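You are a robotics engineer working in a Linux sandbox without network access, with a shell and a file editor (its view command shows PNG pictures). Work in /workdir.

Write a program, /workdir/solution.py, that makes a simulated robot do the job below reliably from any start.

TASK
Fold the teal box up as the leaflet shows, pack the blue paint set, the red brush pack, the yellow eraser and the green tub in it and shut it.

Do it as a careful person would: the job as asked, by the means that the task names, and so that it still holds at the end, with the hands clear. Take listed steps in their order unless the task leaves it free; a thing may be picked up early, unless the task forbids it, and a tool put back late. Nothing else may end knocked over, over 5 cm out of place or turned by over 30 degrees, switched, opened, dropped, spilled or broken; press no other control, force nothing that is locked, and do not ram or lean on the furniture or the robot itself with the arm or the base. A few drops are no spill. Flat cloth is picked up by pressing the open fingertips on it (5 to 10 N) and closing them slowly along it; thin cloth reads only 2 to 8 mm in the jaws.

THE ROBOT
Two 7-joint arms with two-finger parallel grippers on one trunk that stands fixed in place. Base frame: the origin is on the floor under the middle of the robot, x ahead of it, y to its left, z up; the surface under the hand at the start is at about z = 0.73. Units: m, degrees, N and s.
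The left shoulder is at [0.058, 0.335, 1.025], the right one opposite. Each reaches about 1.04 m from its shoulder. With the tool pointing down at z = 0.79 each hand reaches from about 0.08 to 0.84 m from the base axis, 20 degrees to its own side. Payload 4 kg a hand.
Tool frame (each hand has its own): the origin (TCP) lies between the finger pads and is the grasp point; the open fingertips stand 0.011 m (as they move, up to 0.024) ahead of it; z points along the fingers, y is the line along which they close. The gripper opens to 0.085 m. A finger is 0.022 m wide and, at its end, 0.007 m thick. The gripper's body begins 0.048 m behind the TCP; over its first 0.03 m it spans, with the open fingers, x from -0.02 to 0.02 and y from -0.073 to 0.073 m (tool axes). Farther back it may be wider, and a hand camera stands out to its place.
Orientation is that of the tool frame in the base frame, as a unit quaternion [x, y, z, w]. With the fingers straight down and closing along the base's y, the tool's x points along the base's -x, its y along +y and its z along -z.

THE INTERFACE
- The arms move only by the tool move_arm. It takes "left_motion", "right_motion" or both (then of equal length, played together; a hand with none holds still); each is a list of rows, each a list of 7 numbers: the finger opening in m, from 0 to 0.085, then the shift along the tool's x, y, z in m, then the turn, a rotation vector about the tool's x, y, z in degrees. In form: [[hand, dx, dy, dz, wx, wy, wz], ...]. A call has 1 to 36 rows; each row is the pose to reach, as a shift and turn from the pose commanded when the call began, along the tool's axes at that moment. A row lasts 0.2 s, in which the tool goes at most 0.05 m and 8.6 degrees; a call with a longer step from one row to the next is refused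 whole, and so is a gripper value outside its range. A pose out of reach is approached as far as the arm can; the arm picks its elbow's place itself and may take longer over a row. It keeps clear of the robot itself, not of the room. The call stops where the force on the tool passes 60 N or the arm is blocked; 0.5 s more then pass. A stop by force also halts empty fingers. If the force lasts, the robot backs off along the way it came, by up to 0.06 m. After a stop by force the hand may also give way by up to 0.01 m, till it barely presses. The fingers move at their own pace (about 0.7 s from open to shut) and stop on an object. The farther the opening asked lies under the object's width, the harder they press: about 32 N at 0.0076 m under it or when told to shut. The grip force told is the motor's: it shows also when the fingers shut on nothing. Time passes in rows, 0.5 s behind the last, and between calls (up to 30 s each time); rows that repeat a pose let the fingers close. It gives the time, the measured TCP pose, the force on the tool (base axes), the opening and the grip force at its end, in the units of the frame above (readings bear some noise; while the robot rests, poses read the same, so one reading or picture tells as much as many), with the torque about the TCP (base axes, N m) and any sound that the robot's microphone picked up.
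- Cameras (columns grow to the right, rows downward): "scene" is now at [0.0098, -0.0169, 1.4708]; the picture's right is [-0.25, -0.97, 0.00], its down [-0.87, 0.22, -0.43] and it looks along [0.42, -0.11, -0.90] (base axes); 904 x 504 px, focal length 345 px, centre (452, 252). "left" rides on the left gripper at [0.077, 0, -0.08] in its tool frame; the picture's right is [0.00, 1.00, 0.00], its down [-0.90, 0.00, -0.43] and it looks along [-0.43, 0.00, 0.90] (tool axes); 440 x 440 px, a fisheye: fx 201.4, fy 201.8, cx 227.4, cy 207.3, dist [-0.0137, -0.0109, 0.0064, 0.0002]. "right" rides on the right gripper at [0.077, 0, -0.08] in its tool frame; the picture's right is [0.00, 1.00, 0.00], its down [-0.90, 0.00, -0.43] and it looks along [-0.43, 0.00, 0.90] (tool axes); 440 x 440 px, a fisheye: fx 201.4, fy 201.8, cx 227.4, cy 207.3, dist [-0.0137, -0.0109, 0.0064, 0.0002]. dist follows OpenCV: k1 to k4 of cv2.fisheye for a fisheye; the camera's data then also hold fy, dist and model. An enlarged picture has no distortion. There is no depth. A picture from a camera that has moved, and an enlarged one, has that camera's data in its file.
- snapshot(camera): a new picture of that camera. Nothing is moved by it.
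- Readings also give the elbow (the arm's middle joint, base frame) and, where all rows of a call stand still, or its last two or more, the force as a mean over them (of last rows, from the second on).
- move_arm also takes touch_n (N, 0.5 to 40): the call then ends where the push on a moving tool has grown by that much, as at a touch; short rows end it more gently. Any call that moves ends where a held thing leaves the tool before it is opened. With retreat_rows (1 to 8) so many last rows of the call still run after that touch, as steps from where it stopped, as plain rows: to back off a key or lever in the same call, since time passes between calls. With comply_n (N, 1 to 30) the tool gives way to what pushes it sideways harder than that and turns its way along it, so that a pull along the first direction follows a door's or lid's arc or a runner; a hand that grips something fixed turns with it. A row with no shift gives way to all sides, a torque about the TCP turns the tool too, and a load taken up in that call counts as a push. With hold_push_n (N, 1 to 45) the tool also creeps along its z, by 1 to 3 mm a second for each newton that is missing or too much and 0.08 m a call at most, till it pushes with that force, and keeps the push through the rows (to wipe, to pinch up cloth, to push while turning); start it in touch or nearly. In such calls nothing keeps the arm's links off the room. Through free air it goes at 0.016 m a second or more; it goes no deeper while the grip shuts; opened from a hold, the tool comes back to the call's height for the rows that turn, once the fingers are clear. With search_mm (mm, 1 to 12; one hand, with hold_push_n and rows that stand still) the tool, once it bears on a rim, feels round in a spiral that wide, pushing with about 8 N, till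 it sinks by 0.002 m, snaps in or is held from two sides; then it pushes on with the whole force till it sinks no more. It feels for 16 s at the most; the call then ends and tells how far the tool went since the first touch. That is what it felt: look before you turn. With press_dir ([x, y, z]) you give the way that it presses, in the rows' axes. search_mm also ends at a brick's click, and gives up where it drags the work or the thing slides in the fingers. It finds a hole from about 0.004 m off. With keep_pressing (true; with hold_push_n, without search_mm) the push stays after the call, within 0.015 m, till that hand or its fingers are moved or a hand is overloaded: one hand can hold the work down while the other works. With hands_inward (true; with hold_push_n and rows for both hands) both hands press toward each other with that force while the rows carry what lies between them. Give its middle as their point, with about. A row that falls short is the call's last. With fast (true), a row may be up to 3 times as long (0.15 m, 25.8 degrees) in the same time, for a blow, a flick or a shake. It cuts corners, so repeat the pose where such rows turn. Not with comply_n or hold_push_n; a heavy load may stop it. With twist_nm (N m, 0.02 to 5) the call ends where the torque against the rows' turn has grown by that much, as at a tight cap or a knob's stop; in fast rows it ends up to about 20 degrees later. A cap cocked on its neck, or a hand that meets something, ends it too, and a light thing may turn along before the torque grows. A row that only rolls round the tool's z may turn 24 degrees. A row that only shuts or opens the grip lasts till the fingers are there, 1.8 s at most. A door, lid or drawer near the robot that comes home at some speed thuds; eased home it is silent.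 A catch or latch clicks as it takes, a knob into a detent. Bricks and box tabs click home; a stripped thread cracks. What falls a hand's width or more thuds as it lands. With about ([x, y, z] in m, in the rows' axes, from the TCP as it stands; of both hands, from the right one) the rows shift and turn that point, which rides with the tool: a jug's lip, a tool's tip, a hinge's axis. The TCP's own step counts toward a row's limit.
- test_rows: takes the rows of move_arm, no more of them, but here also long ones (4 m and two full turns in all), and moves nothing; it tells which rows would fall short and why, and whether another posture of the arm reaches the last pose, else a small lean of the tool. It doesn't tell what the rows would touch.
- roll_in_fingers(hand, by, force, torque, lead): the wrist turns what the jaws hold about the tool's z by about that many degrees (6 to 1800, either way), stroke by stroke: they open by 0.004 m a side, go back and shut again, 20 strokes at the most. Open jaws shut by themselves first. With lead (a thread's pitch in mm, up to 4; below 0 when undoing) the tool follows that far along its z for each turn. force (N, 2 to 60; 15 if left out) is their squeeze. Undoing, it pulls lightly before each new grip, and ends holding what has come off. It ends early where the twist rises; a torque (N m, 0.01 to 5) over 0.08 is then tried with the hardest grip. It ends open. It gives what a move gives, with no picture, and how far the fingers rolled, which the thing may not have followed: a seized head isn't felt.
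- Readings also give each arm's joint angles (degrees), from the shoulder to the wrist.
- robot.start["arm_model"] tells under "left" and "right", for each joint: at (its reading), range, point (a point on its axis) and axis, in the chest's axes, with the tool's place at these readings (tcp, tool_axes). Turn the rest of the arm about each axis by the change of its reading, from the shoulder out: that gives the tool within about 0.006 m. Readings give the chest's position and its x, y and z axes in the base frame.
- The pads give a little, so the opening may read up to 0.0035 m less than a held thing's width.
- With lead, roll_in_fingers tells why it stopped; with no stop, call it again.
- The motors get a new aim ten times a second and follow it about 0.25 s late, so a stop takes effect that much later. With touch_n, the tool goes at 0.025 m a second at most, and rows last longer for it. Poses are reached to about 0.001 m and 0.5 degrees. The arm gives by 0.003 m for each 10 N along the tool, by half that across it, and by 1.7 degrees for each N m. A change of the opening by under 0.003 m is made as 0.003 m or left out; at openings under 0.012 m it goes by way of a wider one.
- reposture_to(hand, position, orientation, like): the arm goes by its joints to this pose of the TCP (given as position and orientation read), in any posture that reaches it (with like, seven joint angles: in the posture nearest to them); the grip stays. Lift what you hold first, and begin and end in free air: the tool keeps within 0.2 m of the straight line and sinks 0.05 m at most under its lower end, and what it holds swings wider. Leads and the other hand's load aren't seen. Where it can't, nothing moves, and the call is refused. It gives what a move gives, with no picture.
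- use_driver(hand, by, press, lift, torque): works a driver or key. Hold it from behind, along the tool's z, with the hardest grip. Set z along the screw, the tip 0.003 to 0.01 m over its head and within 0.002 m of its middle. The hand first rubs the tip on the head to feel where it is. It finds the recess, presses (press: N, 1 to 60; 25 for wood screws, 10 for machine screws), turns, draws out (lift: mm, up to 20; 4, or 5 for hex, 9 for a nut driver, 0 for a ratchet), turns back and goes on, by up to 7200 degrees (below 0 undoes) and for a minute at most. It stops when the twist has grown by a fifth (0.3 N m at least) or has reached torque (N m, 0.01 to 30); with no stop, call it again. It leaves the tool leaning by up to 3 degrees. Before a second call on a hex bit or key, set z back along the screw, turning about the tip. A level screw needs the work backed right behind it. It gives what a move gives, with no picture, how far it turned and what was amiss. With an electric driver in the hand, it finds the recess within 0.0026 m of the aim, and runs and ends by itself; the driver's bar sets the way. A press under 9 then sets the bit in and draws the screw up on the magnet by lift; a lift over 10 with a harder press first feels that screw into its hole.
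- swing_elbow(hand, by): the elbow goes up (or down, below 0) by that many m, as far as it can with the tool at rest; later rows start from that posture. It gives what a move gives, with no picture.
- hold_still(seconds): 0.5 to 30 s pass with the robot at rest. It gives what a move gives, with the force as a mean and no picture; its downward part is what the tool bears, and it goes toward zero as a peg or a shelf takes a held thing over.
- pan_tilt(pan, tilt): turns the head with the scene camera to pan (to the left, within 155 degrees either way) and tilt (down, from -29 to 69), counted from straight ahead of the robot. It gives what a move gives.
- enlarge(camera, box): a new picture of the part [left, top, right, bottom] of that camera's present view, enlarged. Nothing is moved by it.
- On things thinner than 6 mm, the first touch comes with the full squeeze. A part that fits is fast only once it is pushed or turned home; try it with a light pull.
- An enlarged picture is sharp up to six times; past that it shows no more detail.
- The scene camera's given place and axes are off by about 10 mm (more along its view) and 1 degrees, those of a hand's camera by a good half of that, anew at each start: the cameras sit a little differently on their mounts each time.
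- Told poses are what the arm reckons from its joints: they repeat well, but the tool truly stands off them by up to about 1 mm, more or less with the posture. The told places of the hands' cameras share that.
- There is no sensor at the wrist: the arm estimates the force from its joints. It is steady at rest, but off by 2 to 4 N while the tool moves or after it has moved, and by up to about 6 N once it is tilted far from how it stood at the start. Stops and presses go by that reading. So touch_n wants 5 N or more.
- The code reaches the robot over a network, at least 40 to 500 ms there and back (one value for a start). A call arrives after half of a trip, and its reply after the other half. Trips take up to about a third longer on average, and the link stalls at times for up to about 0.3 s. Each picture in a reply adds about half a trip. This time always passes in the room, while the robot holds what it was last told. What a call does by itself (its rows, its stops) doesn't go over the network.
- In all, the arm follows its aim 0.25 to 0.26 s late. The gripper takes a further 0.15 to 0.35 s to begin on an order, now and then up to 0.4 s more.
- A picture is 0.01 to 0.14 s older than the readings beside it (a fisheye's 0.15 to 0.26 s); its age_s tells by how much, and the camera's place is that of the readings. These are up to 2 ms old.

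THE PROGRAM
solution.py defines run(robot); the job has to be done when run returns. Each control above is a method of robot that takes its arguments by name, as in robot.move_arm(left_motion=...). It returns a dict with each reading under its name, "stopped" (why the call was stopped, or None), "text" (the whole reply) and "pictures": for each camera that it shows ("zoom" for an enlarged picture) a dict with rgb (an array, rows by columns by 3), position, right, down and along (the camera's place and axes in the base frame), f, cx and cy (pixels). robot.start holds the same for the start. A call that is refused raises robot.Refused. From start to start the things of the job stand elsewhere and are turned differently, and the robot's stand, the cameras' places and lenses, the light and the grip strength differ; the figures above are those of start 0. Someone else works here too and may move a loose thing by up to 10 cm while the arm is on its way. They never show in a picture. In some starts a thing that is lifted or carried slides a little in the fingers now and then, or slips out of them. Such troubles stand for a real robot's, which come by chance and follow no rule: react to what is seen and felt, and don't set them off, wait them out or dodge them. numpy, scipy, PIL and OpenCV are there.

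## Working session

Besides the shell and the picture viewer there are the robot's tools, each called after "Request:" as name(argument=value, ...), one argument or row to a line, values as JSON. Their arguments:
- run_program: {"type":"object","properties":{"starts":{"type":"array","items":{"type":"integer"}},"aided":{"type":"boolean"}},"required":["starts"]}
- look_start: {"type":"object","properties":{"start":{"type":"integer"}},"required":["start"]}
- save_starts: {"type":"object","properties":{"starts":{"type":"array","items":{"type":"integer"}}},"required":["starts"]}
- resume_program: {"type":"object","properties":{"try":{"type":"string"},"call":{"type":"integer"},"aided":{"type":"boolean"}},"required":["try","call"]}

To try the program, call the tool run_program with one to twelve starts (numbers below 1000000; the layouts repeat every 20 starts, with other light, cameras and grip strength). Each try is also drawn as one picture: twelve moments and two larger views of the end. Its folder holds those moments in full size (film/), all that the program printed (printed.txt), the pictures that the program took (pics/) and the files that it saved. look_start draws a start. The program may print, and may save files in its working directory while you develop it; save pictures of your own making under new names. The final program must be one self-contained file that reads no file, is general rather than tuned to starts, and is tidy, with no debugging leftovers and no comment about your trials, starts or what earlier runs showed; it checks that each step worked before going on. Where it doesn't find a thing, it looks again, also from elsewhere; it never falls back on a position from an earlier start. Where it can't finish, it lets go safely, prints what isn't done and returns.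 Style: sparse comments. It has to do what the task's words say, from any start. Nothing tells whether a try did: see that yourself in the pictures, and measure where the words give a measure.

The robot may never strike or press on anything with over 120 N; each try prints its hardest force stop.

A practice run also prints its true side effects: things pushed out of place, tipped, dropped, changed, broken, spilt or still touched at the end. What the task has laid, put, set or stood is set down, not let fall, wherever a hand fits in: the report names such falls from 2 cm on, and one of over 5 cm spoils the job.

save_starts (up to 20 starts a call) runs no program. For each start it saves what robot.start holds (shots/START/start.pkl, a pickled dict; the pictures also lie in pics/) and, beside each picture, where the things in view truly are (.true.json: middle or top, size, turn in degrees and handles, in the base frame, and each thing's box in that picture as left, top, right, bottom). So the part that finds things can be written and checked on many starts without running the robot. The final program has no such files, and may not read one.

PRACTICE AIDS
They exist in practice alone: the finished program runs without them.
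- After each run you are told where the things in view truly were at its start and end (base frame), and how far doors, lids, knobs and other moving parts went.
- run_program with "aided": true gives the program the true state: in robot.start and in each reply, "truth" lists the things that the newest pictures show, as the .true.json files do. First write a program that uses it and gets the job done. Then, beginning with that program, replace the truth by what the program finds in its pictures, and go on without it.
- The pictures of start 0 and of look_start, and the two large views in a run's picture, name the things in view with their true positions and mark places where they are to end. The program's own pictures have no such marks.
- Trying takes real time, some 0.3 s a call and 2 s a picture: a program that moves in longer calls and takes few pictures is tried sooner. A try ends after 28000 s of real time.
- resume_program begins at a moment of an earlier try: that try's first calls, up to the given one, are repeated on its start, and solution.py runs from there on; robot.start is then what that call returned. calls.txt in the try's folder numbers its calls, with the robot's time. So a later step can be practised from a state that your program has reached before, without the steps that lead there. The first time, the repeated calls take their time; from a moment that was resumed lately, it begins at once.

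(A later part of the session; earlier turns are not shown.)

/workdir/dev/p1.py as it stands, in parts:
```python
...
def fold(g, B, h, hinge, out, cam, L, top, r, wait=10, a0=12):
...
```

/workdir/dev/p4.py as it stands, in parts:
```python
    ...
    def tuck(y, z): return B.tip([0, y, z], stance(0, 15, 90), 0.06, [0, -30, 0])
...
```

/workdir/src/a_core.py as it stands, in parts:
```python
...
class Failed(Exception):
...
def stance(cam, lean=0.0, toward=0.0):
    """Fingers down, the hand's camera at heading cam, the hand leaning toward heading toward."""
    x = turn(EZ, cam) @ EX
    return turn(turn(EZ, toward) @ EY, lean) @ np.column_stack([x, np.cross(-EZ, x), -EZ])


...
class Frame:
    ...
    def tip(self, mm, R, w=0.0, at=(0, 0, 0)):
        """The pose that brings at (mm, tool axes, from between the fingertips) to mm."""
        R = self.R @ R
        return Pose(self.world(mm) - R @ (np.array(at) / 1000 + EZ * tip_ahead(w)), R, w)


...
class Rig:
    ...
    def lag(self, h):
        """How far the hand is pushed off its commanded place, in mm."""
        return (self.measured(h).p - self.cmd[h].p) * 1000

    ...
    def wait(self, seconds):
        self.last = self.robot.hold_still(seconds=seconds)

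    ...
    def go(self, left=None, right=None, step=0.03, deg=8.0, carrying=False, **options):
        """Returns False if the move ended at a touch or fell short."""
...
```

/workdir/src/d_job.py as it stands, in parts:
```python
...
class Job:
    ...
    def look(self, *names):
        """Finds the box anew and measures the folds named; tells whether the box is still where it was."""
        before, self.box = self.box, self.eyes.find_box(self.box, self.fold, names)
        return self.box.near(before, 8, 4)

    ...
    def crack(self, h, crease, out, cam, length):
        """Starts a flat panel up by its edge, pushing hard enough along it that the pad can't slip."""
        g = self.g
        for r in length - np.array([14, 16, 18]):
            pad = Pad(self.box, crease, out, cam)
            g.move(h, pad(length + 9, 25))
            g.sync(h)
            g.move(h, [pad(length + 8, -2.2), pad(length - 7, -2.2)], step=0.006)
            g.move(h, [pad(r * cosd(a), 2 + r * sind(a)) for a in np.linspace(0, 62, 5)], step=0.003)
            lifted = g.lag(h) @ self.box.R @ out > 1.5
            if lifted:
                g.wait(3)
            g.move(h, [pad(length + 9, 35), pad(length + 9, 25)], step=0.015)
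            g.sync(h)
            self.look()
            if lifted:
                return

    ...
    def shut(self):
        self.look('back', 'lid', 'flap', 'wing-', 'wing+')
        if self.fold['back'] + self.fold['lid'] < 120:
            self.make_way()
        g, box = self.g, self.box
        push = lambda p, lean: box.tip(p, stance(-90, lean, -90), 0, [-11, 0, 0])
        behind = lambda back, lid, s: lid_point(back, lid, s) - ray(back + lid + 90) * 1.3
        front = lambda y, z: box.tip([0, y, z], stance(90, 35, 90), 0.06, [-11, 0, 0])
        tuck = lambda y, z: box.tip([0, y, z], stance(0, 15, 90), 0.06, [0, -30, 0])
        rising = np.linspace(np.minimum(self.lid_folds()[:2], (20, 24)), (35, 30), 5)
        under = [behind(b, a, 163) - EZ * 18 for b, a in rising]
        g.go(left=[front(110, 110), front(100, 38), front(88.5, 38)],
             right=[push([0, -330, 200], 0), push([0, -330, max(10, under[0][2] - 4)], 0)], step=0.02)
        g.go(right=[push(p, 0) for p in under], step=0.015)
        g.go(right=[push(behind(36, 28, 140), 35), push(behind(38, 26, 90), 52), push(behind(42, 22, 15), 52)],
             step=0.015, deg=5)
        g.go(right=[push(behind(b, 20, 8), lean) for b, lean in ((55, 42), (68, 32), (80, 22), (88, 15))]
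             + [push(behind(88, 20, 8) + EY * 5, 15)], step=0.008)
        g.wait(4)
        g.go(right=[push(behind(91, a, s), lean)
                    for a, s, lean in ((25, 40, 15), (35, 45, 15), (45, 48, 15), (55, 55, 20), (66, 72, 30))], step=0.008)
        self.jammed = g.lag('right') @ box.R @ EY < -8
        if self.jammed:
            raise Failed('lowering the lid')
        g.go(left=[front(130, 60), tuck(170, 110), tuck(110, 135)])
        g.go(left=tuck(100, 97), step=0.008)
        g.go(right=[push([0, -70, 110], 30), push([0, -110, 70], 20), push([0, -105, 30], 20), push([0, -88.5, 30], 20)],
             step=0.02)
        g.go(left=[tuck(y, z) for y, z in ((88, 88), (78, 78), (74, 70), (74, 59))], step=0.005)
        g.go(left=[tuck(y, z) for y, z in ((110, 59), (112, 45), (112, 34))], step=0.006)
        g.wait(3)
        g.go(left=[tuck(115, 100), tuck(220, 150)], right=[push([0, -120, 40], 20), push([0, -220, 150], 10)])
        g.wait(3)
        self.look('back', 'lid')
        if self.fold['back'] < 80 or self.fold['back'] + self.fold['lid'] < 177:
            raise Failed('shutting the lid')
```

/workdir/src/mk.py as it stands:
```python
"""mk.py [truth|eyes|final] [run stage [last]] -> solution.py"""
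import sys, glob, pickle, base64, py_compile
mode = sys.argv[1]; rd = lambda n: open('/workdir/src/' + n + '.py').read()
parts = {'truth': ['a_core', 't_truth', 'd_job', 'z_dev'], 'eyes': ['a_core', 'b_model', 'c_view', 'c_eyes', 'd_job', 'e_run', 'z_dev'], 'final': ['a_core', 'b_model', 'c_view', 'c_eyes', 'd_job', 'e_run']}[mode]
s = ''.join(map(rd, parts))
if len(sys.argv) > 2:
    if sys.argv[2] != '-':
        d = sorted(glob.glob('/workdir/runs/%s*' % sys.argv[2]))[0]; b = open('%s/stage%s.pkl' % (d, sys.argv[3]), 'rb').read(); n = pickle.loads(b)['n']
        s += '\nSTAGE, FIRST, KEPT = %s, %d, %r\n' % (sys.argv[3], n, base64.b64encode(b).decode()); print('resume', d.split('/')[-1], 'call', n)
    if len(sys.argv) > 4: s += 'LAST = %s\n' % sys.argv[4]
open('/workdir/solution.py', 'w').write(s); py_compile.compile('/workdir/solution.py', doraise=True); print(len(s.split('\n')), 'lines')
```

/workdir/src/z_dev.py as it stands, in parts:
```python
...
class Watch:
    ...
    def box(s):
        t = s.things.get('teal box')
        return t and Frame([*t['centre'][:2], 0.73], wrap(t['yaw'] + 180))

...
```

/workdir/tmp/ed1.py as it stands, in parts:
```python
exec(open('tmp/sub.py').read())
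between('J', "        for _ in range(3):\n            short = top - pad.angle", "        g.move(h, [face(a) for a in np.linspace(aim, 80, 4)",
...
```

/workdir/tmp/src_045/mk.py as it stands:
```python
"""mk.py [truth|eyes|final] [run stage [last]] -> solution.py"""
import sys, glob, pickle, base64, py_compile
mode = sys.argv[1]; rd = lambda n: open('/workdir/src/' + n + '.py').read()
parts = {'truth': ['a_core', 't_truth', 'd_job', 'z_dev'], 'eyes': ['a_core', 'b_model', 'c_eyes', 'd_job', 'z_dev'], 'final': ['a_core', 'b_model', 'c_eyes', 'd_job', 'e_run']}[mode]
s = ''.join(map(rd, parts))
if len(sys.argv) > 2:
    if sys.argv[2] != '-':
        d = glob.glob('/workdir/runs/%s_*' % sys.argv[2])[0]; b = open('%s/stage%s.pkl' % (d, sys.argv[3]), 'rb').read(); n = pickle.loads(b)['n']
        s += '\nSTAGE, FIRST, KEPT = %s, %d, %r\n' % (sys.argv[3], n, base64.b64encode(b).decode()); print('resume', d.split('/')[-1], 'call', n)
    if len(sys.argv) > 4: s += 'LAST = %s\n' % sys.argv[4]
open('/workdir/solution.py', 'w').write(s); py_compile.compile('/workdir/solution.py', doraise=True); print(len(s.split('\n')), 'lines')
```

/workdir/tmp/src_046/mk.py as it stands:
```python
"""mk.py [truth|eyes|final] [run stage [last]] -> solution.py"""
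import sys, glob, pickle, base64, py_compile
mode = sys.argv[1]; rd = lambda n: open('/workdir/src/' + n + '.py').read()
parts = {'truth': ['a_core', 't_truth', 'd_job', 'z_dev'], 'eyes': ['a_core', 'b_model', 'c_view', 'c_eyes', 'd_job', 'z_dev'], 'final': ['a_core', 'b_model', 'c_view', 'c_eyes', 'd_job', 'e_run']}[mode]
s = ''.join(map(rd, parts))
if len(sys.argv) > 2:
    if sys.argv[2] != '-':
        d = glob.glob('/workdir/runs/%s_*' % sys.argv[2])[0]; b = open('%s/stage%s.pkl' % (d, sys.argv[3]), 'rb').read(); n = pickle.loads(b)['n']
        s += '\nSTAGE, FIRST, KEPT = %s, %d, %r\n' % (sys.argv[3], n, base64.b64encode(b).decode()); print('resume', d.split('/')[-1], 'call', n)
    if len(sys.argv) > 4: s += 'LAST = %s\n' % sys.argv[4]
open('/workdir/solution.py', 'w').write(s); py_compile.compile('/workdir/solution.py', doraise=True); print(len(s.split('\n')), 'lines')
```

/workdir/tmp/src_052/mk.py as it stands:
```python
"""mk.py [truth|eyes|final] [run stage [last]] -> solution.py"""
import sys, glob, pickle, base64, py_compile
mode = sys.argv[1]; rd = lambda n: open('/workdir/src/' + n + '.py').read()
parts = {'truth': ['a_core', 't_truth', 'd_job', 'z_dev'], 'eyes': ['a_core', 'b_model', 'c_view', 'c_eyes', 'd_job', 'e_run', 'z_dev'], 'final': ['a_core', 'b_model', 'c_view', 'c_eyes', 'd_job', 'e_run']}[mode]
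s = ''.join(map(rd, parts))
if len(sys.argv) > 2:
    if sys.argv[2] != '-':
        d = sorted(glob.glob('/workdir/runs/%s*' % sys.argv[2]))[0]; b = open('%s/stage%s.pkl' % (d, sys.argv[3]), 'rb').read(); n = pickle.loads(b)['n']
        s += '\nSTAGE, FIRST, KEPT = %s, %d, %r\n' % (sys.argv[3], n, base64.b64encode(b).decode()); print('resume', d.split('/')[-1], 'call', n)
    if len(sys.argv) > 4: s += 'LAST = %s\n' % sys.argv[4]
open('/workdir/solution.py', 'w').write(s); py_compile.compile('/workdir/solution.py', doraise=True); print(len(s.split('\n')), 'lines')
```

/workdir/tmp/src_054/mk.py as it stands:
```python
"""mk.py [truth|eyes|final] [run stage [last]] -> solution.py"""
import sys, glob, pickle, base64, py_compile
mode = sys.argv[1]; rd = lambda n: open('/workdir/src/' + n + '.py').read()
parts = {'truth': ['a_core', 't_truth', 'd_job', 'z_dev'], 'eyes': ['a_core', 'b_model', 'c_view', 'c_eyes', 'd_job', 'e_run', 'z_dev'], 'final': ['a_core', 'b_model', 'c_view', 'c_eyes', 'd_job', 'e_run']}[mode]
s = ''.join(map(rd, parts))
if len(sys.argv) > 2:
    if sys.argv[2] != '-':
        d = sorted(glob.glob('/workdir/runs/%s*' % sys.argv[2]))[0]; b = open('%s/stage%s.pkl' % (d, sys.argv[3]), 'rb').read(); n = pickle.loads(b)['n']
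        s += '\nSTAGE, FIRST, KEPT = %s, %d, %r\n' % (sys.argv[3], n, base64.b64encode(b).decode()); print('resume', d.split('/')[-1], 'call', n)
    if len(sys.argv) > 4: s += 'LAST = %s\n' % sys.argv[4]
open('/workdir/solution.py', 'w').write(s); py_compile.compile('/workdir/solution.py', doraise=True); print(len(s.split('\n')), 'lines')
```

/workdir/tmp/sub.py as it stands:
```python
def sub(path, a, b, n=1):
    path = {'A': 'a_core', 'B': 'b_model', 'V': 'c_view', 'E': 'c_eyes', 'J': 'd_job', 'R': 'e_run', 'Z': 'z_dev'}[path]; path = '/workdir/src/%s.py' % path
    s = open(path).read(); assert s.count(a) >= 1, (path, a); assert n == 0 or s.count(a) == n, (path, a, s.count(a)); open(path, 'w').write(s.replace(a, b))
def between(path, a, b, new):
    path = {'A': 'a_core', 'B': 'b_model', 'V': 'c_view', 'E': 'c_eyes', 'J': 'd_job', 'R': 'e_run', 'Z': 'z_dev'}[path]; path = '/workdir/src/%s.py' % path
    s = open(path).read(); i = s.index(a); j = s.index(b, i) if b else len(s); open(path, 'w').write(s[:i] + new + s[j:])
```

Request:
resume_program(
  try="064_start32",
  call=231,
  aided=true,
)

```text
start 32: the program ran to its end; ended at 799 s after 122 calls; force stops 0; side effects: none; picture: runs/065_start32/film.png
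truly, at the start (base frame, m): teal box middle [0.511, -0.265, 0.731], turned -156.0 degrees; blue paint set middle [0.472, 0.223, 0.752], turned 3.0 degrees; teal box inside top [0.512, -0.267, 0.733], turned -156.0 degrees; red brush pack middle [0.467, 0.311, 0.751], turned 3.0 degrees; yellow eraser middle [0.435, 0.124, 0.751], turned 3.0 degrees; green tub middle [0.519, 0.129, 0.76], turned 3.0 degrees; teal box front wall middle [0.465, -0.163, 0.731], turned to -0.0 degrees (shut 90.0, open 0.0); teal box wall top middle [0.453, -0.137, 0.731], turned to -0.0 degrees (shut 90.0, open 0.0); teal box right side middle [0.414, -0.309, 0.731], turned to -0.0 degrees (shut 90.0, open 0.0); teal box left side middle [0.609, -0.221, 0.731], turned to -0.0 degrees (shut 90.0, open 0.0); teal box right front ear middle [0.367, -0.207, 0.731], turned to -0.0 degrees (shut 90.0, open 0.0); teal box inner wall middle [0.441, -0.111, 0.731], turned to -0.0 degrees (shut 90.0, open 0.0); teal box left front ear middle [0.562, -0.118, 0.731], turned to -0.0 degrees (shut 90.0, open 0.0); starter goods board middle [0.473, 0.211, 0.736], turned 3.0 degrees; teal box back wall middle [0.558, -0.367, 0.731], turned to -0.0 degrees (shut 90.0, open 0.0); teal box right back ear middle [0.46, -0.411, 0.731], turned to 0.0 degrees (shut 90.0, open 0.0)
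truly, at the end (base frame, m): teal box middle [0.461, -0.164, 0.732], turned 178.0 degrees; blue paint set middle [0.463, -0.167, 0.743], turned -2.0 degrees; teal box inside top [0.461, -0.166, 0.733], turned 178.0 degrees; red brush pack middle [0.459, -0.221, 0.742], turned -2.0 degrees; yellow eraser middle [0.435, -0.116, 0.742], turned -2.0 degrees; green tub middle [0.493, -0.121, 0.752], turned 5.0 degrees; teal box wall top middle [0.464, -0.08, 0.782], turned to 94.9 degrees (shut 90.0, open 0.0); teal box lid middle [0.457, -0.285, 0.85], turned to 43.8 degrees (shut 90.0, open 0.0); teal box front wall middle [0.464, -0.077, 0.757], turned to 89.5 degrees (shut 90.0, open 0.0); teal box inner wall middle [0.464, -0.084, 0.757], turned to 84.3 degrees (shut 90.0, open 0.0); teal box lid flap middle [0.458, -0.265, 0.941], turned to 63.9 degrees (shut 90.0, open 0.0); teal box right front ear middle [0.412, -0.079, 0.757], turned to 89.6 degrees (shut 90.0, open 0.0); teal box left lid wing middle [0.535, -0.268, 0.853], turned to 87.9 degrees (shut 90.0, open 0.0); teal box right lid wing middle [0.38, -0.262, 0.853], turned to 87.8 degrees (shut 90.0, open 0.0); teal box back wall middle [0.457, -0.268, 0.75], turned to 46.6 degrees (shut 90.0, open 0.0); teal box left side middle [0.543, -0.167, 0.757], turned to 89.8 degrees (shut 90.0, open 0.0)
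truly, parts that move: teal box front wall turns from 90 (shut) to 0 (open) degrees: -0 at the start, -0.1 to 90.7 on the way, 89.5 at the end; teal box wall top turns from 90 (shut) to 0 (open) degrees: -0 at the start, -1.5 to 94.9 on the way, 94.9 at the end; teal box right side turns from 90 (shut) to 0 (open) degrees: -0 at the start, -0 to 160.2 on the way, 89.4 at the end; teal box left side turns from 90 (shut) to 0 (open) degrees: -0 at the start, -0 to 153.4 on the way, 89.8 at the end; teal box right front ear turns from 90 (shut) to 0 (open) degrees: -0 at the start, -75.5 to 150.2 on the way, 89.6 at the end; teal box inner wall turns from 90 (shut) to 0 (open) degrees: -0 at the start, -0 to 109.6 on the way, 84.3 at the end; teal box left front ear turns from 90 (shut) to 0 (open) degrees: -0 at the start, -54 to 149.5 on the way, 89.6 at the end; teal box back wall turns from 90 (shut) to 0 (open) degrees: -0 at the start, -0.6 to 90.5 on the way, 46.6 at the end
FAILED shutting the lid
```

```bash
cd /workdir; awk '/== stage 8/{p=1} p' runs/065_start32/log.txt | grep -av ' snap$\| enla$\| t[0-9]*$' | cut -c1-200; echo; awk '/== stage 8/{p=1} p' runs/064_start32/log.txt | grep -av ' snap$\| enla$\| t[0-9]*$' | cut -c1-200; grep -a 'bend_flap\|saw B' runs/065_start32/log.txt | cut -c1-150
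```

```text
== stage 8 shut (after call 328)
    saw B 11/10 L 21/21 P 64/64 W- 89/88 W+ 88/88
    saw S- 90/90 S+ 90/90
332 stand_by:1193 t739 L12(0,169,110.2) w40.4
333 ease_side:1324 t743 L30(-81,-5,34.5) w29.6
334 ease_side:1325 t744 L30(-81,-5,35.4) w2.7 g39
335 ease_side:1326 t748 L30(-81,-5,108.7) w30.0
336 stand_by:1193 t751 L10(-0,170,109.5) w30.0
337 shut:1348 t757 L20(-1,98,31.2) w60.0 R20(-0,-342,74.3) w0.0 g36
338 shut:1350 t760 R18(-1,-211,160.9) w0.0 g36 L32
339 shut:1351 t764 R44(-1,-140,40.5) w0.0 g35 box(-1,2 y-0 t0) B37
340 shut:1353 t766 R18(-1,-94,58.7) w0.0 g35 B87
342 shut:1356 t774 R28(-1,-31,77.7) e(-1,-2,1) w0.0 g35 L66 B90
343 shut:1361 t778 L16(-1,81,142.2) w60.0
344 shut:1362 t780 L16(-1,71,104.3) w60.0
345 shut:1363 t782 R24(-0,-100,26.4) e(-0,-2,0) w0.0 g36 L65
346 shut:1365 t785 L16(-0,45,74.4) e(-0,0,7) F(-1,6,12) w61.6 g4 box(-0,-1 y-0 t0) P87 B86 EB+ 89 EB- 89 L79
347 shut:1366 t788 L16(0,71,71.6) e(-0,-11,28) F(-6,-0,40) w64.3 g18 box(-0,23 y-0 t0) P86 T95 I84
349 shut:1368 t793 L16(-0,86,96.2) e(-0,-105,-62) w60.0 R24(-1,-127,35.3) e(-1,100,-114) w0.0 g36 box(-1,33 y-0 t0) P72 L73 STOP row 3 left: held thing left tool; commanded 
350 shut:1368 t795 L16(-1,191,158.3) w60.0 R18(-0,-231,148.8) w0.0 g36 L44 P64 B47
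    saw B 48/47 L 42/44 MOVED to 0.462 -0.163 -2
PRINT FAILED shutting the lid

== stage 8 shut (after call 326)
    saw S- 90/90 S+ 90/90
328 stand_by:1170 t736 L12(-0,169,110.1) w40.8
329 ease_side:1314 t740 L30(-80,-4,34.7) w30.0
330 ease_side:1315 t741 L30(-80,-4,34.0) e(1,1,-2) w2.7 g40 box(2,-1 y-0 t0)
331 ease_side:1316 t745 L30(-81,-5,109.2) w30.0
332 stand_by:1170 t748 L10(0,171,110.0) w30.0
333 stand_by:1170 t749 L10(0,169,109.9) w30.0
334 ease_side:1314 t753 L30(80,-5,35.4) w30.0
335 ease_side:1315 t754 L30(80,-4,35.6) w2.7 g40 box(-1,-1 y-0 t0)
336 ease_side:1316 t758 L-90(81,-5,109.6) w30.0 box(1,-1 y-0 t0) B10
337 stand_by:1170 t762 L4(-0,170,109.7) w30.0
    saw B 11/10 L 19/20 P 73/72 W- 89/88 W+ 88/88
339 shut:1333 t768 L14(0,98,32.1) w60.0 R20(-0,-341,68.9) w0.0 g36 box(-1,-1 y0 t0)
340 shut:1335 t772 R18(-0,-210,160.6) w0.0 g37 box(-1,1 y0 t0) L31
341 shut:1336 t776 R46(-0,-139,40.8) w0.0 g35 B39
342 shut:1338 t779 R18(-0,-93,58.4) w0.0 g35 B88
344 shut:1341 t786 R30(0,-30,77.8) e(0,-1,2) w0.0 g34 L67 B90
345 shut:1346 t790 L8(-0,81,143.0) w60.0
346 shut:1347 t792 L8(0,71,105.0) w60.0
347 shut:1348 t795 R24(-0,-100,26.7) w0.0 g36 L64
348 shut:1350 t798 L10(0,46,67.3) w60.0 B86 P92 EB+ 89 L82 EB- 89
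349 shut:1351 t800 L10(0,84,41.9) w60.0 B90 P89 L91
351 shut:1353 t807 L8(-1,191,158.3) w60.0 R18(-0,-230,148.0) w0.0 g36 B87
    saw B 86/87 L 91/91
354 :0 t812 box(-1,-1 y0 t0)
END 0.5 B 87.4 L 91.2 P 88.3 W- 88.0 W+ 88.0 S- 89.4 S+ 89.4 lid z 54.0
END 30 B 87.4 L 91.2 P 88.3 W- 88.0 W+ 88.0 S- 89.4 S+ 89.4 lid z 54.0
    saw B 39/90 L 14/14 W- 89/88
    saw B 44/90 L 12/16 W+ 87/88
252 bend_flap:1154 t597 R62(0,-234,199.5) w84.8
254 bend_flap:1156 t602 R30(1,-284,59.2) w3.2 g40 P109 L12
255 bend_flap:1157 t611
256 bend_flap:1158 t613 R28(0,-238,155.6) w2.7 g39 P80 L20
257 bend_flap:1160 t615 R28(-0,-198,214.9) w40.0 P64
258 bend_flap:1161 t618 R36(0,-330,299.5) w40.0 B10
259 bend_flap:1162 enla
    saw B 10/10 L 21/20 P 64/64
    saw B 11/10 L 21/21 P 64/64 W- 89/88 W+ 88/88
    saw B 48/47 L 42/44 MOVED to 0.462 -0.163 -2
```

View /workdir/runs/065_start32/film.png

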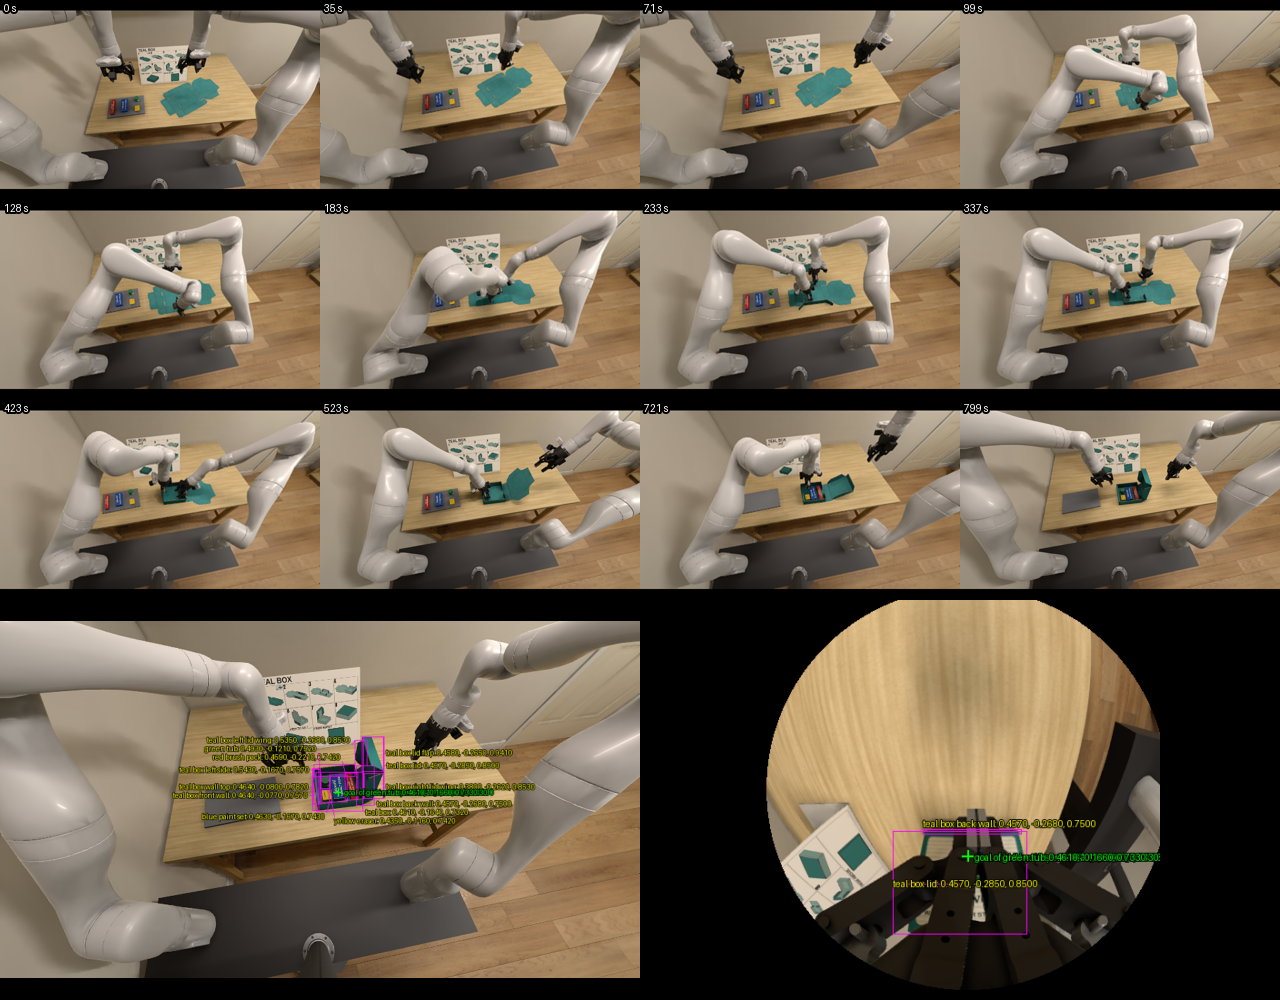

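```bash
cd /workdir; cat > tmp/ed2.py <<'E'
exec(open('tmp/sub.py').read())
sub('J', "tuck = lambda y, z: box.tip([0, y, z], stance(0, 15, 90), 0.06, [0, -30, 0])", "tuck = lambda y, z, lean=20: box.tip([0, y, z], stance(0, lean, 90), 0.085, [0, -42.5, 0])")
between('J', "        g.go(left=[front(130, 60), tuck(170, 110)", "        g.go(right=[push([0, -70, 110], 30)", """        # One finger lowers the lid while the other's pad guides the flap in behind the front wall.
        g.go(left=[front(130, 60), tuck(190, 105), tuck(110, 115)])
        g.go(left=tuck(108, 73), step=0.008)
""")
between('J', "        g.go(left=[tuck(y, z) for y, z in ((88, 88)", "        g.wait(3)\n        self.look('back', 'lid')\n        if self.fold['back'] < 80", """        g.go(left=[tuck(73, 66), tuck(73, 59, 15), tuck(73, 59, 7)], step=0.005, deg=2)
        if g.lag('left')[2] > 4:
            raise Failed('tucking the flap in')
        g.go(left=[tuck(136, 59, 7), tuck(136, 40, 15), tuck(136, 27, 15)], step=0.006)
        g.wait(3)
        g.go(left=[tuck(139, 100), tuck(230, 150)], right=[push([0, -120, 40], 20), push([0, -220, 150], 10)])
""")
E
python3 tmp/ed2.py; python3 src/mk.py eyes 065_start32 8; tail -42 src/d_job.py
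```

```text
resume 065_start32 call 328
1571 lines
                self.ease_side(s)
                self.stand_by()

    def shut(self):
        self.look('back', 'lid', 'flap', 'wing-', 'wing+')
        if self.fold['back'] + self.fold['lid'] < 120:
            self.make_way()
        g, box = self.g, self.box
        push = lambda p, lean: box.tip(p, stance(-90, lean, -90), 0, [-11, 0, 0])
        behind = lambda back, lid, s: lid_point(back, lid, s) - ray(back + lid + 90) * 1.3
        front = lambda y, z: box.tip([0, y, z], stance(90, 35, 90), 0.06, [-11, 0, 0])
        tuck = lambda y, z, lean=20: box.tip([0, y, z], stance(0, lean, 90), 0.085, [0, -42.5, 0])
        rising = np.linspace(np.minimum(self.lid_folds()[:2], (20, 24)), (35, 30), 5)
        under = [behind(b, a, 163) - EZ * 18 for b, a in rising]
        g.go(left=[front(110, 110), front(100, 38), front(88.5, 38)],
             right=[push([0, -330, 200], 0), push([0, -330, max(10, under[0][2] - 4)], 0)], step=0.02)
        g.go(right=[push(p, 0) for p in under], step=0.015)
        g.go(right=[push(behind(36, 28, 140), 35), push(behind(38, 26, 90), 52), push(behind(42, 22, 15), 52)],
             step=0.015, deg=5)
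        g.go(right=[push(behind(b, 20, 8), lean) for b, lean in ((55, 42), (68, 32), (80, 22), (88, 15))]
             + [push(behind(88, 20, 8) + EY * 5, 15)], step=0.008)
        g.wait(4)
        g.go(right=[push(behind(91, a, s), lean)
                    for a, s, lean in ((25, 40, 15), (35, 45, 15), (45, 48, 15), (55, 55, 20), (66, 72, 30))], step=0.008)
        self.jammed = g.lag('right') @ box.R @ EY < -8
        if self.jammed:
            raise Failed('lowering the lid')
        # One finger lowers the lid while the other's pad guides the flap in behind the front wall.
        g.go(left=[front(130, 60), tuck(190, 105), tuck(110, 115)])
        g.go(left=tuck(108, 73), step=0.008)
        g.go(right=[push([0, -70, 110], 30), push([0, -110, 70], 20), push([0, -105, 30], 20), push([0, -88.5, 30], 20)],
             step=0.02)
        g.go(left=[tuck(73, 66), tuck(73, 59, 15), tuck(73, 59, 7)], step=0.005, deg=2)
        if g.lag('left')[2] > 4:
            raise Failed('tucking the flap in')
        g.go(left=[tuck(136, 59, 7), tuck(136, 40, 15), tuck(136, 27, 15)], step=0.006)
        g.wait(3)
        g.go(left=[tuck(139, 100), tuck(230, 150)], right=[push([0, -120, 40], 20), push([0, -220, 150], 10)])
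        g.wait(3)
        self.look('back', 'lid')
        if self.fold['back'] < 80 or self.fold['back'] + self.fold['lid'] < 177:
            raise Failed('shutting the lid')
```

```bash
cd /workdir; sed -n '326,331p' runs/065_start32/calls.txt | cut -c1-150; wc -l runs/065_start32/calls.txt
```

```text
326 729.3 s snapshot
327 732.6 s move_arm
328 735.0 s reposture_to
329 735.1 s enlarge
330 736.5 s enlarge
331 737.3 s enlarge
353 runs/065_start32/calls.txt
```

Request:
resume_program(
  try="065_start32",
  call=328,
  aided=true,
)

```text
start 32: the program ran to its end; ended at 788 s after 20 calls; force stops 0; side effects: starter box roll is still touched; starter box back is still touched; starter box lid is still touched; starter box flap is still touched; picture: runs/066_start32/film.png
truly, at the start (base frame, m): teal box middle [0.511, -0.265, 0.731], turned -156.0 degrees; blue paint set middle [0.472, 0.223, 0.752], turned 3.0 degrees; teal box inside top [0.512, -0.267, 0.733], turned -156.0 degrees; red brush pack middle [0.467, 0.311, 0.751], turned 3.0 degrees; yellow eraser middle [0.435, 0.124, 0.751], turned 3.0 degrees; green tub middle [0.519, 0.129, 0.76], turned 3.0 degrees; teal box front wall middle [0.465, -0.163, 0.731], turned to -0.0 degrees (shut 90.0, open 0.0); teal box wall top middle [0.453, -0.137, 0.731], turned to -0.0 degrees (shut 90.0, open 0.0); teal box right side middle [0.414, -0.309, 0.731], turned to -0.0 degrees (shut 90.0, open 0.0); teal box left side middle [0.609, -0.221, 0.731], turned to -0.0 degrees (shut 90.0, open 0.0); teal box right front ear middle [0.367, -0.207, 0.731], turned to -0.0 degrees (shut 90.0, open 0.0); teal box inner wall middle [0.441, -0.111, 0.731], turned to -0.0 degrees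 (shut 90.0, open 0.0); teal box left front ear middle [0.562, -0.118, 0.731], turned to -0.0 degrees (shut 90.0, open 0.0); starter goods board middle [0.473, 0.211, 0.736], turned 3.0 degrees; teal box back wall middle [0.558, -0.367, 0.731], turned to -0.0 degrees (shut 90.0, open 0.0); teal box right back ear middle [0.46, -0.411, 0.731], turned to 0.0 degrees (shut 90.0, open 0.0)
truly, at the end (base frame, m): teal box middle [0.462, -0.2, 0.745], turned 177.0 degrees; blue paint set middle [0.464, -0.203, 0.757], turned -3.0 degrees; teal box inside top [0.462, -0.202, 0.747], turned 177.0 degrees; red brush pack middle [0.46, -0.257, 0.747], turned -3.0 degrees; yellow eraser middle [0.437, -0.154, 0.763], turned -3.0 degrees; green tub middle [0.494, -0.16, 0.772], turned 5.0 degrees; teal box back wall middle [0.458, -0.291, 0.756], turned to 85.0 degrees (shut 90.0, open 0.0); teal box lid flap middle [0.465, -0.141, 0.855], turned to 64.9 degrees (shut 90.0, open 0.0); teal box wall top middle [0.465, -0.125, 0.809], turned to 92.1 degrees (shut 90.0, open 0.0); teal box lid middle [0.461, -0.228, 0.824], turned to 72.6 degrees (shut 90.0, open 0.0); teal box left back ear middle [0.511, -0.288, 0.757], turned to 89.3 degrees (shut 90.0, open 0.0); teal box right back ear middle [0.405, -0.284, 0.757], turned to 89.3 degrees (shut 90.0, open 0.0); teal box inner wall middle [0.465, -0.125, 0.783], turned to 87.1 degrees (shut 90.0, open 0.0); teal box front wall middle [0.466, -0.118, 0.785], turned to 89.4 degrees (shut 90.0, open 0.0); teal box right front ear middle [0.413, -0.119, 0.784], turned to 89.6 degrees (shut 90.0, open 0.0); teal box left lid wing middle [0.539, -0.218, 0.809], turned to 87.9 degrees (shut 90.0, open 0.0)
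truly, parts that move: teal box front wall turns from 90 (shut) to 0 (open) degrees: -0 at the start, -0 to 89.5 on the way, 89.4 at the end; teal box wall top turns from 90 (shut) to 0 (open) degrees: -0 at the start, -0 to 92.1 on the way, 92.1 at the end; teal box right side turns from 90 (shut) to 0 (open) degrees: -0 at the start, -0 to 90 on the way, 89.4 at the end; teal box left side turns from 90 (shut) to 0 (open) degrees: -0 at the start, -0 to 89.9 on the way, 89.8 at the end; teal box right front ear turns from 90 (shut) to 0 (open) degrees: -0 at the start, -0 to 89.6 on the way, 89.6 at the end; teal box inner wall turns from 90 (shut) to 0 (open) degrees: -0 at the start, -0 to 87.1 on the way, 87.1 at the end; teal box left front ear turns from 90 (shut) to 0 (open) degrees: -0 at the start, -0 to -0 on the way, -0 at the end; teal box back wall turns from 90 (shut) to 0 (open) degrees: -0 at the start, -0 to 90.5 on the way, 85 at the end
FAILED tucking the flap in
```

```bash
cd /workdir; awk '/== stage 8/{p=1} p' runs/066_start32/log.txt | grep -av ' snap$\| enla$\| t[0-9]*$' | cut -c1-200; ls runs/066_start32/film
```

```text
== stage 8 shut (after call 330)
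331 shut:1338 enla EF- 90
    saw B 11/10 L 21/21 P 64/64 W- 89/88 W+ 88/88
    saw S- 90/90 S+ 90/90
334 stand_by:1193 t740 L12(0,170,110.2) w40.4
335 ease_side:1324 t744 L30(-81,-5,35.1) w29.6 B10
336 ease_side:1325 t746 L30(-81,-5,34.6) w2.7 g40 box(2,-1 y-0 t0)
337 ease_side:1326 t750 L30(-81,-5,109.8) w30.0 box(-0,-1 y-0 t0)
338 stand_by:1193 t753 L10(0,170,110.3) w30.0
339 shut:1348 t758 L20(-1,98,30.8) w60.0 R20(-0,-342,73.6) w0.0 g36 L21 W+ 88
340 shut:1350 t761 R18(-0,-210,160.9) w0.0 g36 L32
341 shut:1351 t765 R44(-1,-140,40.4) w0.0 g35 box(-0,1 y-0 t0) B37
342 shut:1353 t768 R18(-0,-94,58.3) w0.0 g35 B88
344 shut:1356 t776 R30(0,-31,77.4) w0.0 g35 L67 B90
345 shut:1362 t780 L18(-1,70,128.2) w84.8
346 shut:1363 t781 L18(-1,68,86.1) w84.8
347 shut:1364 t784 R22(-1,-100,26.5) w0.0 g37
348 shut:1366 t788 L16(2,24,92.6) e(2,-6,27) F(-5,10,32) w87.2 g4 R22(-0,-107,25.7) e(-0,-8,-0) F(1,-10,-0) w0.0 g35 box(1,-3 y-1 t9) B85 L73 EB+ 89 EB- 89
PRINT FAILED tucking the flap in
00_521s.png
01_549s.png
02_584s.png
03_584s.png
04_615s.png
05_649s.png
06_685s.png
07_721s.png
08_736s.png
09_736s.png
10_776s.png
11_788s.png
```

View /workdir/runs/066_start32/film.png

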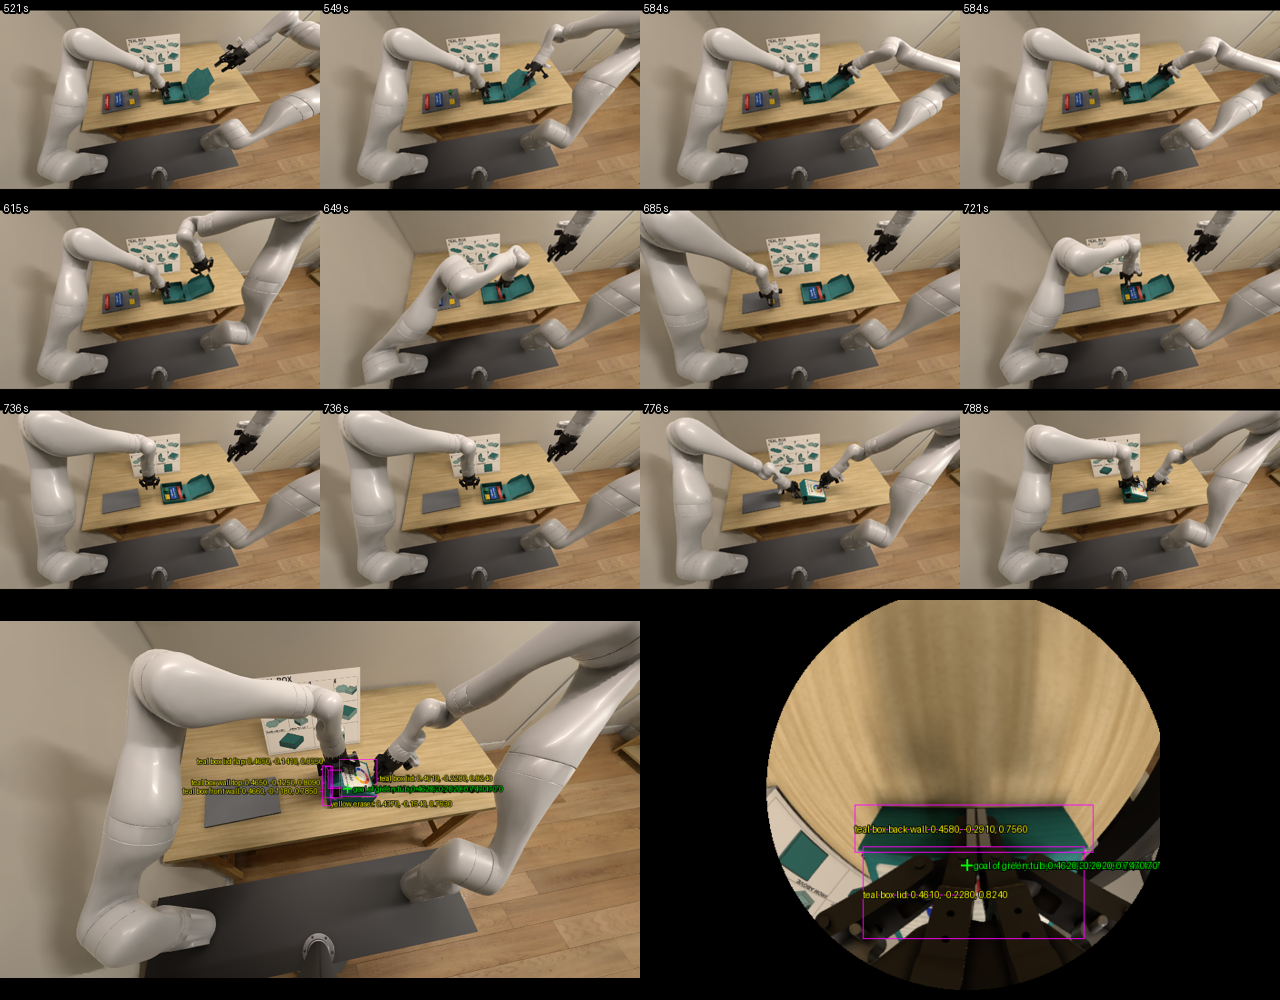

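```bash
cd /workdir; cat > tmp/ed3.py <<'E'
exec(open('tmp/sub.py').read())
sub('J', "tuck = lambda y, z, lean=20: box.tip([0, y, z], stance(0, lean, 90), 0.085, [0, -42.5, 0])", "tuck = lambda y, z: box.tip([0, y, z], stance(0, 15, 90), 0.06, [0, -30, 0])")
sub('J', "[front(130, 60), tuck(190, 105), tuck(110, 115)]", "[front(130, 60), tuck(170, 110), tuck(110, 135)]")
sub('J', "tuck(108, 73), step", "tuck(100, 97), step")
sub('J', "[tuck(73, 66), tuck(73, 59, 15), tuck(73, 59, 7)], step=0.005, deg=2)", "[tuck(y, z) for y, z in ((88, 88), (77, 79), (70, 72), (69, 65), (71, 59))], step=0.005)")
sub('J', "[tuck(136, 59, 7), tuck(136, 40, 15), tuck(136, 27, 15)]", "[tuck(y, z) for y, z in ((110, 59), (112, 45), (112, 34))]")
sub('J', "[tuck(139, 100), tuck(230, 150)]", "[tuck(115, 100), tuck(220, 150)]")
E
python3 tmp/ed3.py; python3 src/mk.py eyes 065_start32 8
```

```text
resume 065_start32 call 328
1571 lines
```

Request:
resume_program(
  try="065_start32",
  call=328,
  aided=true,
)

```text
start 32: the program ran to its end; ended at 833 s after 29 calls; force stops 0; side effects: none; picture: runs/067_start32/film.png
truly, at the start (base frame, m): teal box middle [0.511, -0.265, 0.731], turned -156.0 degrees; blue paint set middle [0.472, 0.223, 0.752], turned 3.0 degrees; teal box inside top [0.512, -0.267, 0.733], turned -156.0 degrees; red brush pack middle [0.467, 0.311, 0.751], turned 3.0 degrees; yellow eraser middle [0.435, 0.124, 0.751], turned 3.0 degrees; green tub middle [0.519, 0.129, 0.76], turned 3.0 degrees; teal box front wall middle [0.465, -0.163, 0.731], turned to -0.0 degrees (shut 90.0, open 0.0); teal box wall top middle [0.453, -0.137, 0.731], turned to -0.0 degrees (shut 90.0, open 0.0); teal box right side middle [0.414, -0.309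, 0.731], turned to -0.0 degrees (shut 90.0, open 0.0); teal box left side middle [0.609, -0.221, 0.731], turned to -0.0 degrees (shut 90.0, open 0.0); teal box right front ear middle [0.367, -0.207, 0.731], turned to -0.0 degrees (shut 90.0, open 0.0); teal box inner wall middle [0.441, -0.111, 0.731], turned to -0.0 degrees (shut 90.0, open 0.0); teal box left front ear middle [0.562, -0.118, 0.731], turned to -0.0 degrees (shut 90.0, open 0.0); starter goods board middle [0.473, 0.211, 0.736], turned 3.0 degrees; teal box back wall middle [0.558, -0.367, 0.731], turned to -0.0 degrees (shut 90.0, open 0.0); teal box right back ear middle [0.46, -0.411, 0.731], turned to 0.0 degrees (shut 90.0, open 0.0)
truly, at the end (base frame, m): teal box middle [0.46, -0.195, 0.731], turned 178.0 degrees; blue paint set middle [0.462, -0.196, 0.743], turned -2.0 degrees; teal box inside top [0.46, -0.196, 0.733], turned 178.0 degrees; red brush pack middle [0.459, -0.251, 0.742], turned -2.0 degrees; yellow eraser middle [0.434, -0.147, 0.742], turned -2.0 degrees; green tub middle [0.492, -0.151, 0.751], turned 5.0 degrees; teal box wall top middle [0.463, -0.111, 0.782], turned to 92.1 degrees (shut 90.0, open 0.0); teal box front wall middle [0.463, -0.108, 0.757], turned to 89.4 degrees (shut 90.0, open 0.0); teal box inner wall middle [0.463, -0.115, 0.757], turned to 87.1 degrees (shut 90.0, open 0.0); teal box lid flap middle [0.463, -0.119, 0.757], turned to 85.8 degrees (shut 90.0, open 0.0); teal box right front ear middle [0.41, -0.11, 0.757], turned to 89.6 degrees (shut 90.0, open 0.0); teal box back wall middle [0.458, -0.282, 0.757], turned to 87.6 degrees (shut 90.0, open 0.0); teal box right back ear middle [0.405, -0.276, 0.757], turned to 89.5 degrees (shut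 90.0, open 0.0); teal box left back ear middle [0.511, -0.28, 0.757], turned to 89.5 degrees (shut 90.0, open 0.0); teal box lid middle [0.46, -0.202, 0.78], turned to 94.0 degrees (shut 90.0, open 0.0); teal box left side middle [0.542, -0.197, 0.757], turned to 89.8 degrees (shut 90.0, open 0.0)
truly, parts that move: teal box front wall turns from 90 (shut) to 0 (open) degrees: -0 at the start, -0 to 89.5 on the way, 89.4 at the end; teal box wall top turns from 90 (shut) to 0 (open) degrees: -0 at the start, -0 to 92.1 on the way, 92.1 at the end; teal box right side turns from 90 (shut) to 0 (open) degrees: -0 at the start, -0 to 90 on the way, 89.4 at the end; teal box left side turns from 90 (shut) to 0 (open) degrees: -0 at the start, -0 to 89.8 on the way, 89.8 at the end; teal box right front ear turns from 90 (shut) to 0 (open) degrees: -0 at the start, -0 to 89.6 on the way, 89.6 at the end; teal box inner wall turns from 90 (shut) to 0 (open) degrees: -0 at the start, -0 to 87.1 on the way, 87.1 at the end; teal box left front ear turns from 90 (shut) to 0 (open) degrees: -0 at the start, -0 to 89.6 on the way, 89.6 at the end; teal box back wall turns from 90 (shut) to 0 (open) degrees: -0 at the start, -0 to 90.5 on the way, 87.6 at the end
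```

```bash
cd /workdir; awk '/== stage 8/{p=1} p' runs/067_start32/log.txt | grep -av ' snap$\| enla$\| t[0-9]*$' | cut -c1-200 | tail -14;  awk '/== stage 8/{p=1} p' runs/064_start41/log.txt | grep -av ' snap$\| enla$\| t[0-9]*$' | cut -c1-200 | tail -12; grep -a '^END 30' runs/0[56]*/log.txt | cut -c6-
```

```text
340 shut:1350 t761 R18(-1,-211,160.4) w0.0 g36 L32 W+ 88
341 shut:1351 t765 R44(-1,-140,40.4) w0.0 g35 L30 B38
342 shut:1353 t768 R18(-1,-94,58.5) w0.0 g35 B88
344 shut:1356 t775 R30(-0,-31,77.4) w0.0 g35 L67 B90
345 shut:1362 t779 L16(-1,81,142.0) w60.0
346 shut:1363 t781 L16(-1,71,104.1) w60.0
347 shut:1364 t784 R24(-0,-100,26.4) w0.0 g36 L65
348 shut:1366 t787 L16(-0,43,66.5) w60.4 B86 P96 L82 EB+ 89 EB- 89
349 shut:1369 t790 L16(-0,83,42.2) w60.0 box(-1,2 y-0 t0) P86 L94
351 shut:1371 t796 L16(-1,191,157.8) w60.0 R18(-1,-232,149.2) w0.0 g36
    saw B 85/88 L 96/94
354 :0 t802 box(-0,-2 y0 t0)
END 0.5 B 87.6 L 94.0 P 85.8 W- 87.8 W+ 87.9 S- 89.4 S+ 89.8 lid z 50.0
END 30 B 87.6 L 94.0 P 85.8 W- 87.8 W+ 87.9 S- 89.4 S+ 89.8 lid z 50.0
348 shut:1338 t832 R10(-1,-93,58.2) w0.0 g35 B90
350 shut:1341 t840 R20(-0,-29,76.5) F(-2,-2,5) w0.0 g35 L69
351 shut:1346 t844 L16(0,81,143.1) w60.0
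352 shut:1347 t846 L16(-1,71,104.4) w60.0
353 shut:1348 t849 R14(-0,-99,26.2) w0.0 g36 L66
354 shut:1350 t852 L16(0,46,68.0) w60.4 B86 P95 L82 EB- 89 EB+ 89
355 shut:1351 t855 L16(-0,84,41.3) w60.0 box(-0,2 y-0 t0) B90 P88 L92
357 shut:1353 t861 L16(-1,192,157.5) w60.0 R8(-1,-231,148.2) w0.0 g36
    saw B 88/90 L 94/92
360 :0 t867 box(1,-1 y-0 t0)
END 0.5 B 89.9 L 92.0 P 88.2 W- 87.7 W+ 88.3 S- 89.4 S+ 89.4 lid z 50.0
END 30 B 89.9 L 92.0 P 88.2 W- 87.7 W+ 88.3 S- 89.4 S+ 89.4 lid z 50.0
056_start16/log.txt:END 30 B 87.2 L 88.4 P 90.2 W- 87.8 W+ 88.3 S- 89.5 S+ 89.5 lid z 59.0
057_start16/log.txt:END 30 B 89.9 L 91.7 P 88.5 W- 87.8 W+ 87.7 S- 89.5 S+ 89.5 lid z 50.0
058_start2/log.txt:END 30 B 90.5 L 91.4 P 88.9 W- 87.2 W+ 87.2 S- 88.9 S+ 88.9 lid z 50.0
059_start23/log.txt:END 30 B 90.4 L 90.8 P 89.5 W- 87.4 W+ 87.4 S- 89.2 S+ 89.2 lid z 51.0
059_start25/log.txt:END 30 B 89.9 L 92.0 P 88.1 W- 87.6 W+ 87.6 S- 89.4 S+ 89.4 lid z 50.0
059_start26/log.txt:END 30 B 89.7 L 91.8 P 88.4 W- 87.5 W+ 87.5 S- 89.3 S+ 89.3 lid z 50.0
059_start28/log.txt:END 30 B 89.6 L 91.9 P 88.3 W- 88.4 W+ 87.6 S- 89.3 S+ 89.3 lid z 50.0
059_start29/log.txt:END 30 B 89.8 L 91.4 P 88.8 W- 87.5 W+ 87.5 S- 89.3 S+ 89.3 lid z 51.0
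060_start33/log.txt:END 30 B 90.4 L 91.2 P 89.1 W- 87.5 W+ 87.5 S- 89.3 S+ 89.3 lid z 50.0
060_start35/log.txt:END 30 B 89.6 L 92.1 P 88.1 W- 87.5 W+ 87.5 S- 89.3 S+ 89.3 lid z 50.0
060_start38/log.txt:END 30 B 90.4 L 91.0 P 89.3 W- 87.6 W+ 87.5 S- 89.4 S+ 89.4 lid z 50.0
060_start39/log.txt:END 30 B 90.4 L 90.7 P 89.6 W- 87.5 W+ 87.5 S- 89.2 S+ 89.2 lid z 51.0
060_start43/log.txt:END 30 B 90.2 L 91.4 P 88.9 W- 87.9 W+ 87.8 S- 89.8 S+ 89.7 lid z 50.0
061_start51/log.txt:END 30 B 89.6 L 91.9 P 88.2 W- 87.5 W+ 87.6 S- 89.3 S+ 89.4 lid z 50.0
062_start30/log.txt:END 30 B 90.0 L 91.7 P 88.5 W- 87.7 W+ 87.9 S- 89.2 S+ 89.2 lid z 50.0
062_start32/log.txt:END 30 B 90.1 L 92.0 P 88.2 W- 87.6 W+ 87.7 S- 89.3 S+ 89.2 lid z 50.0
062_start34/log.txt:END 30 B 89.8 L 92.0 P 88.1 W- 87.7 W+ 87.8 S- 89.5 S+ 89.2 lid z 50.0
062_start40/log.txt:END 30 B 90.0 L 91.6 P 88.6 W- 88.0 W+ 87.8 S- 89.2 S+ 89.2 lid z 50.0
062_start45/log.txt:END 30 B 90.3 L 90.8 P 89.5 W- 87.4 W+ 88.3 S- 89.2 S+ 89.4 lid z 51.0
062_start71/log.txt:END 30 B 90.2 L 91.1 P 89.1 W- 87.4 W+ 87.4 S- 89.2 S+ 89.2 lid z 51.0
064_start32/log.txt:END 30 B 87.4 L 91.2 P 88.3 W- 88.0 W+ 88.0 S- 89.4 S+ 89.4 lid z 54.0
064_start36/log.txt:END 30 B 89.7 L 92.3 P 87.9 W- 87.5 W+ 87.6 S- 89.3 S+ 89.4 lid z 50.0
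064_start41/log.txt:END 30 B 89.9 L 92.0 P 88.2 W- 87.7 W+ 88.3 S- 89.4 S+ 89.4 lid z 50.0
064_start44/log.txt:END 30 B 89.3 L 91.8 P 88.3 W- 87.8 W+ 87.7 S- 89.8 S+ 89.6 lid z 51.0
064_start46/log.txt:END 30 B 87.4 L 91.1 P 88.3 W- 88.1 W+ 88.1 S- 89.4 S+ 89.5 lid z 55.0
067_start32/log.txt:END 30 B 87.6 L 94.0 P 85.8 W- 87.8 W+ 87.9 S- 89.4 S+ 89.8 lid z 50.0
```

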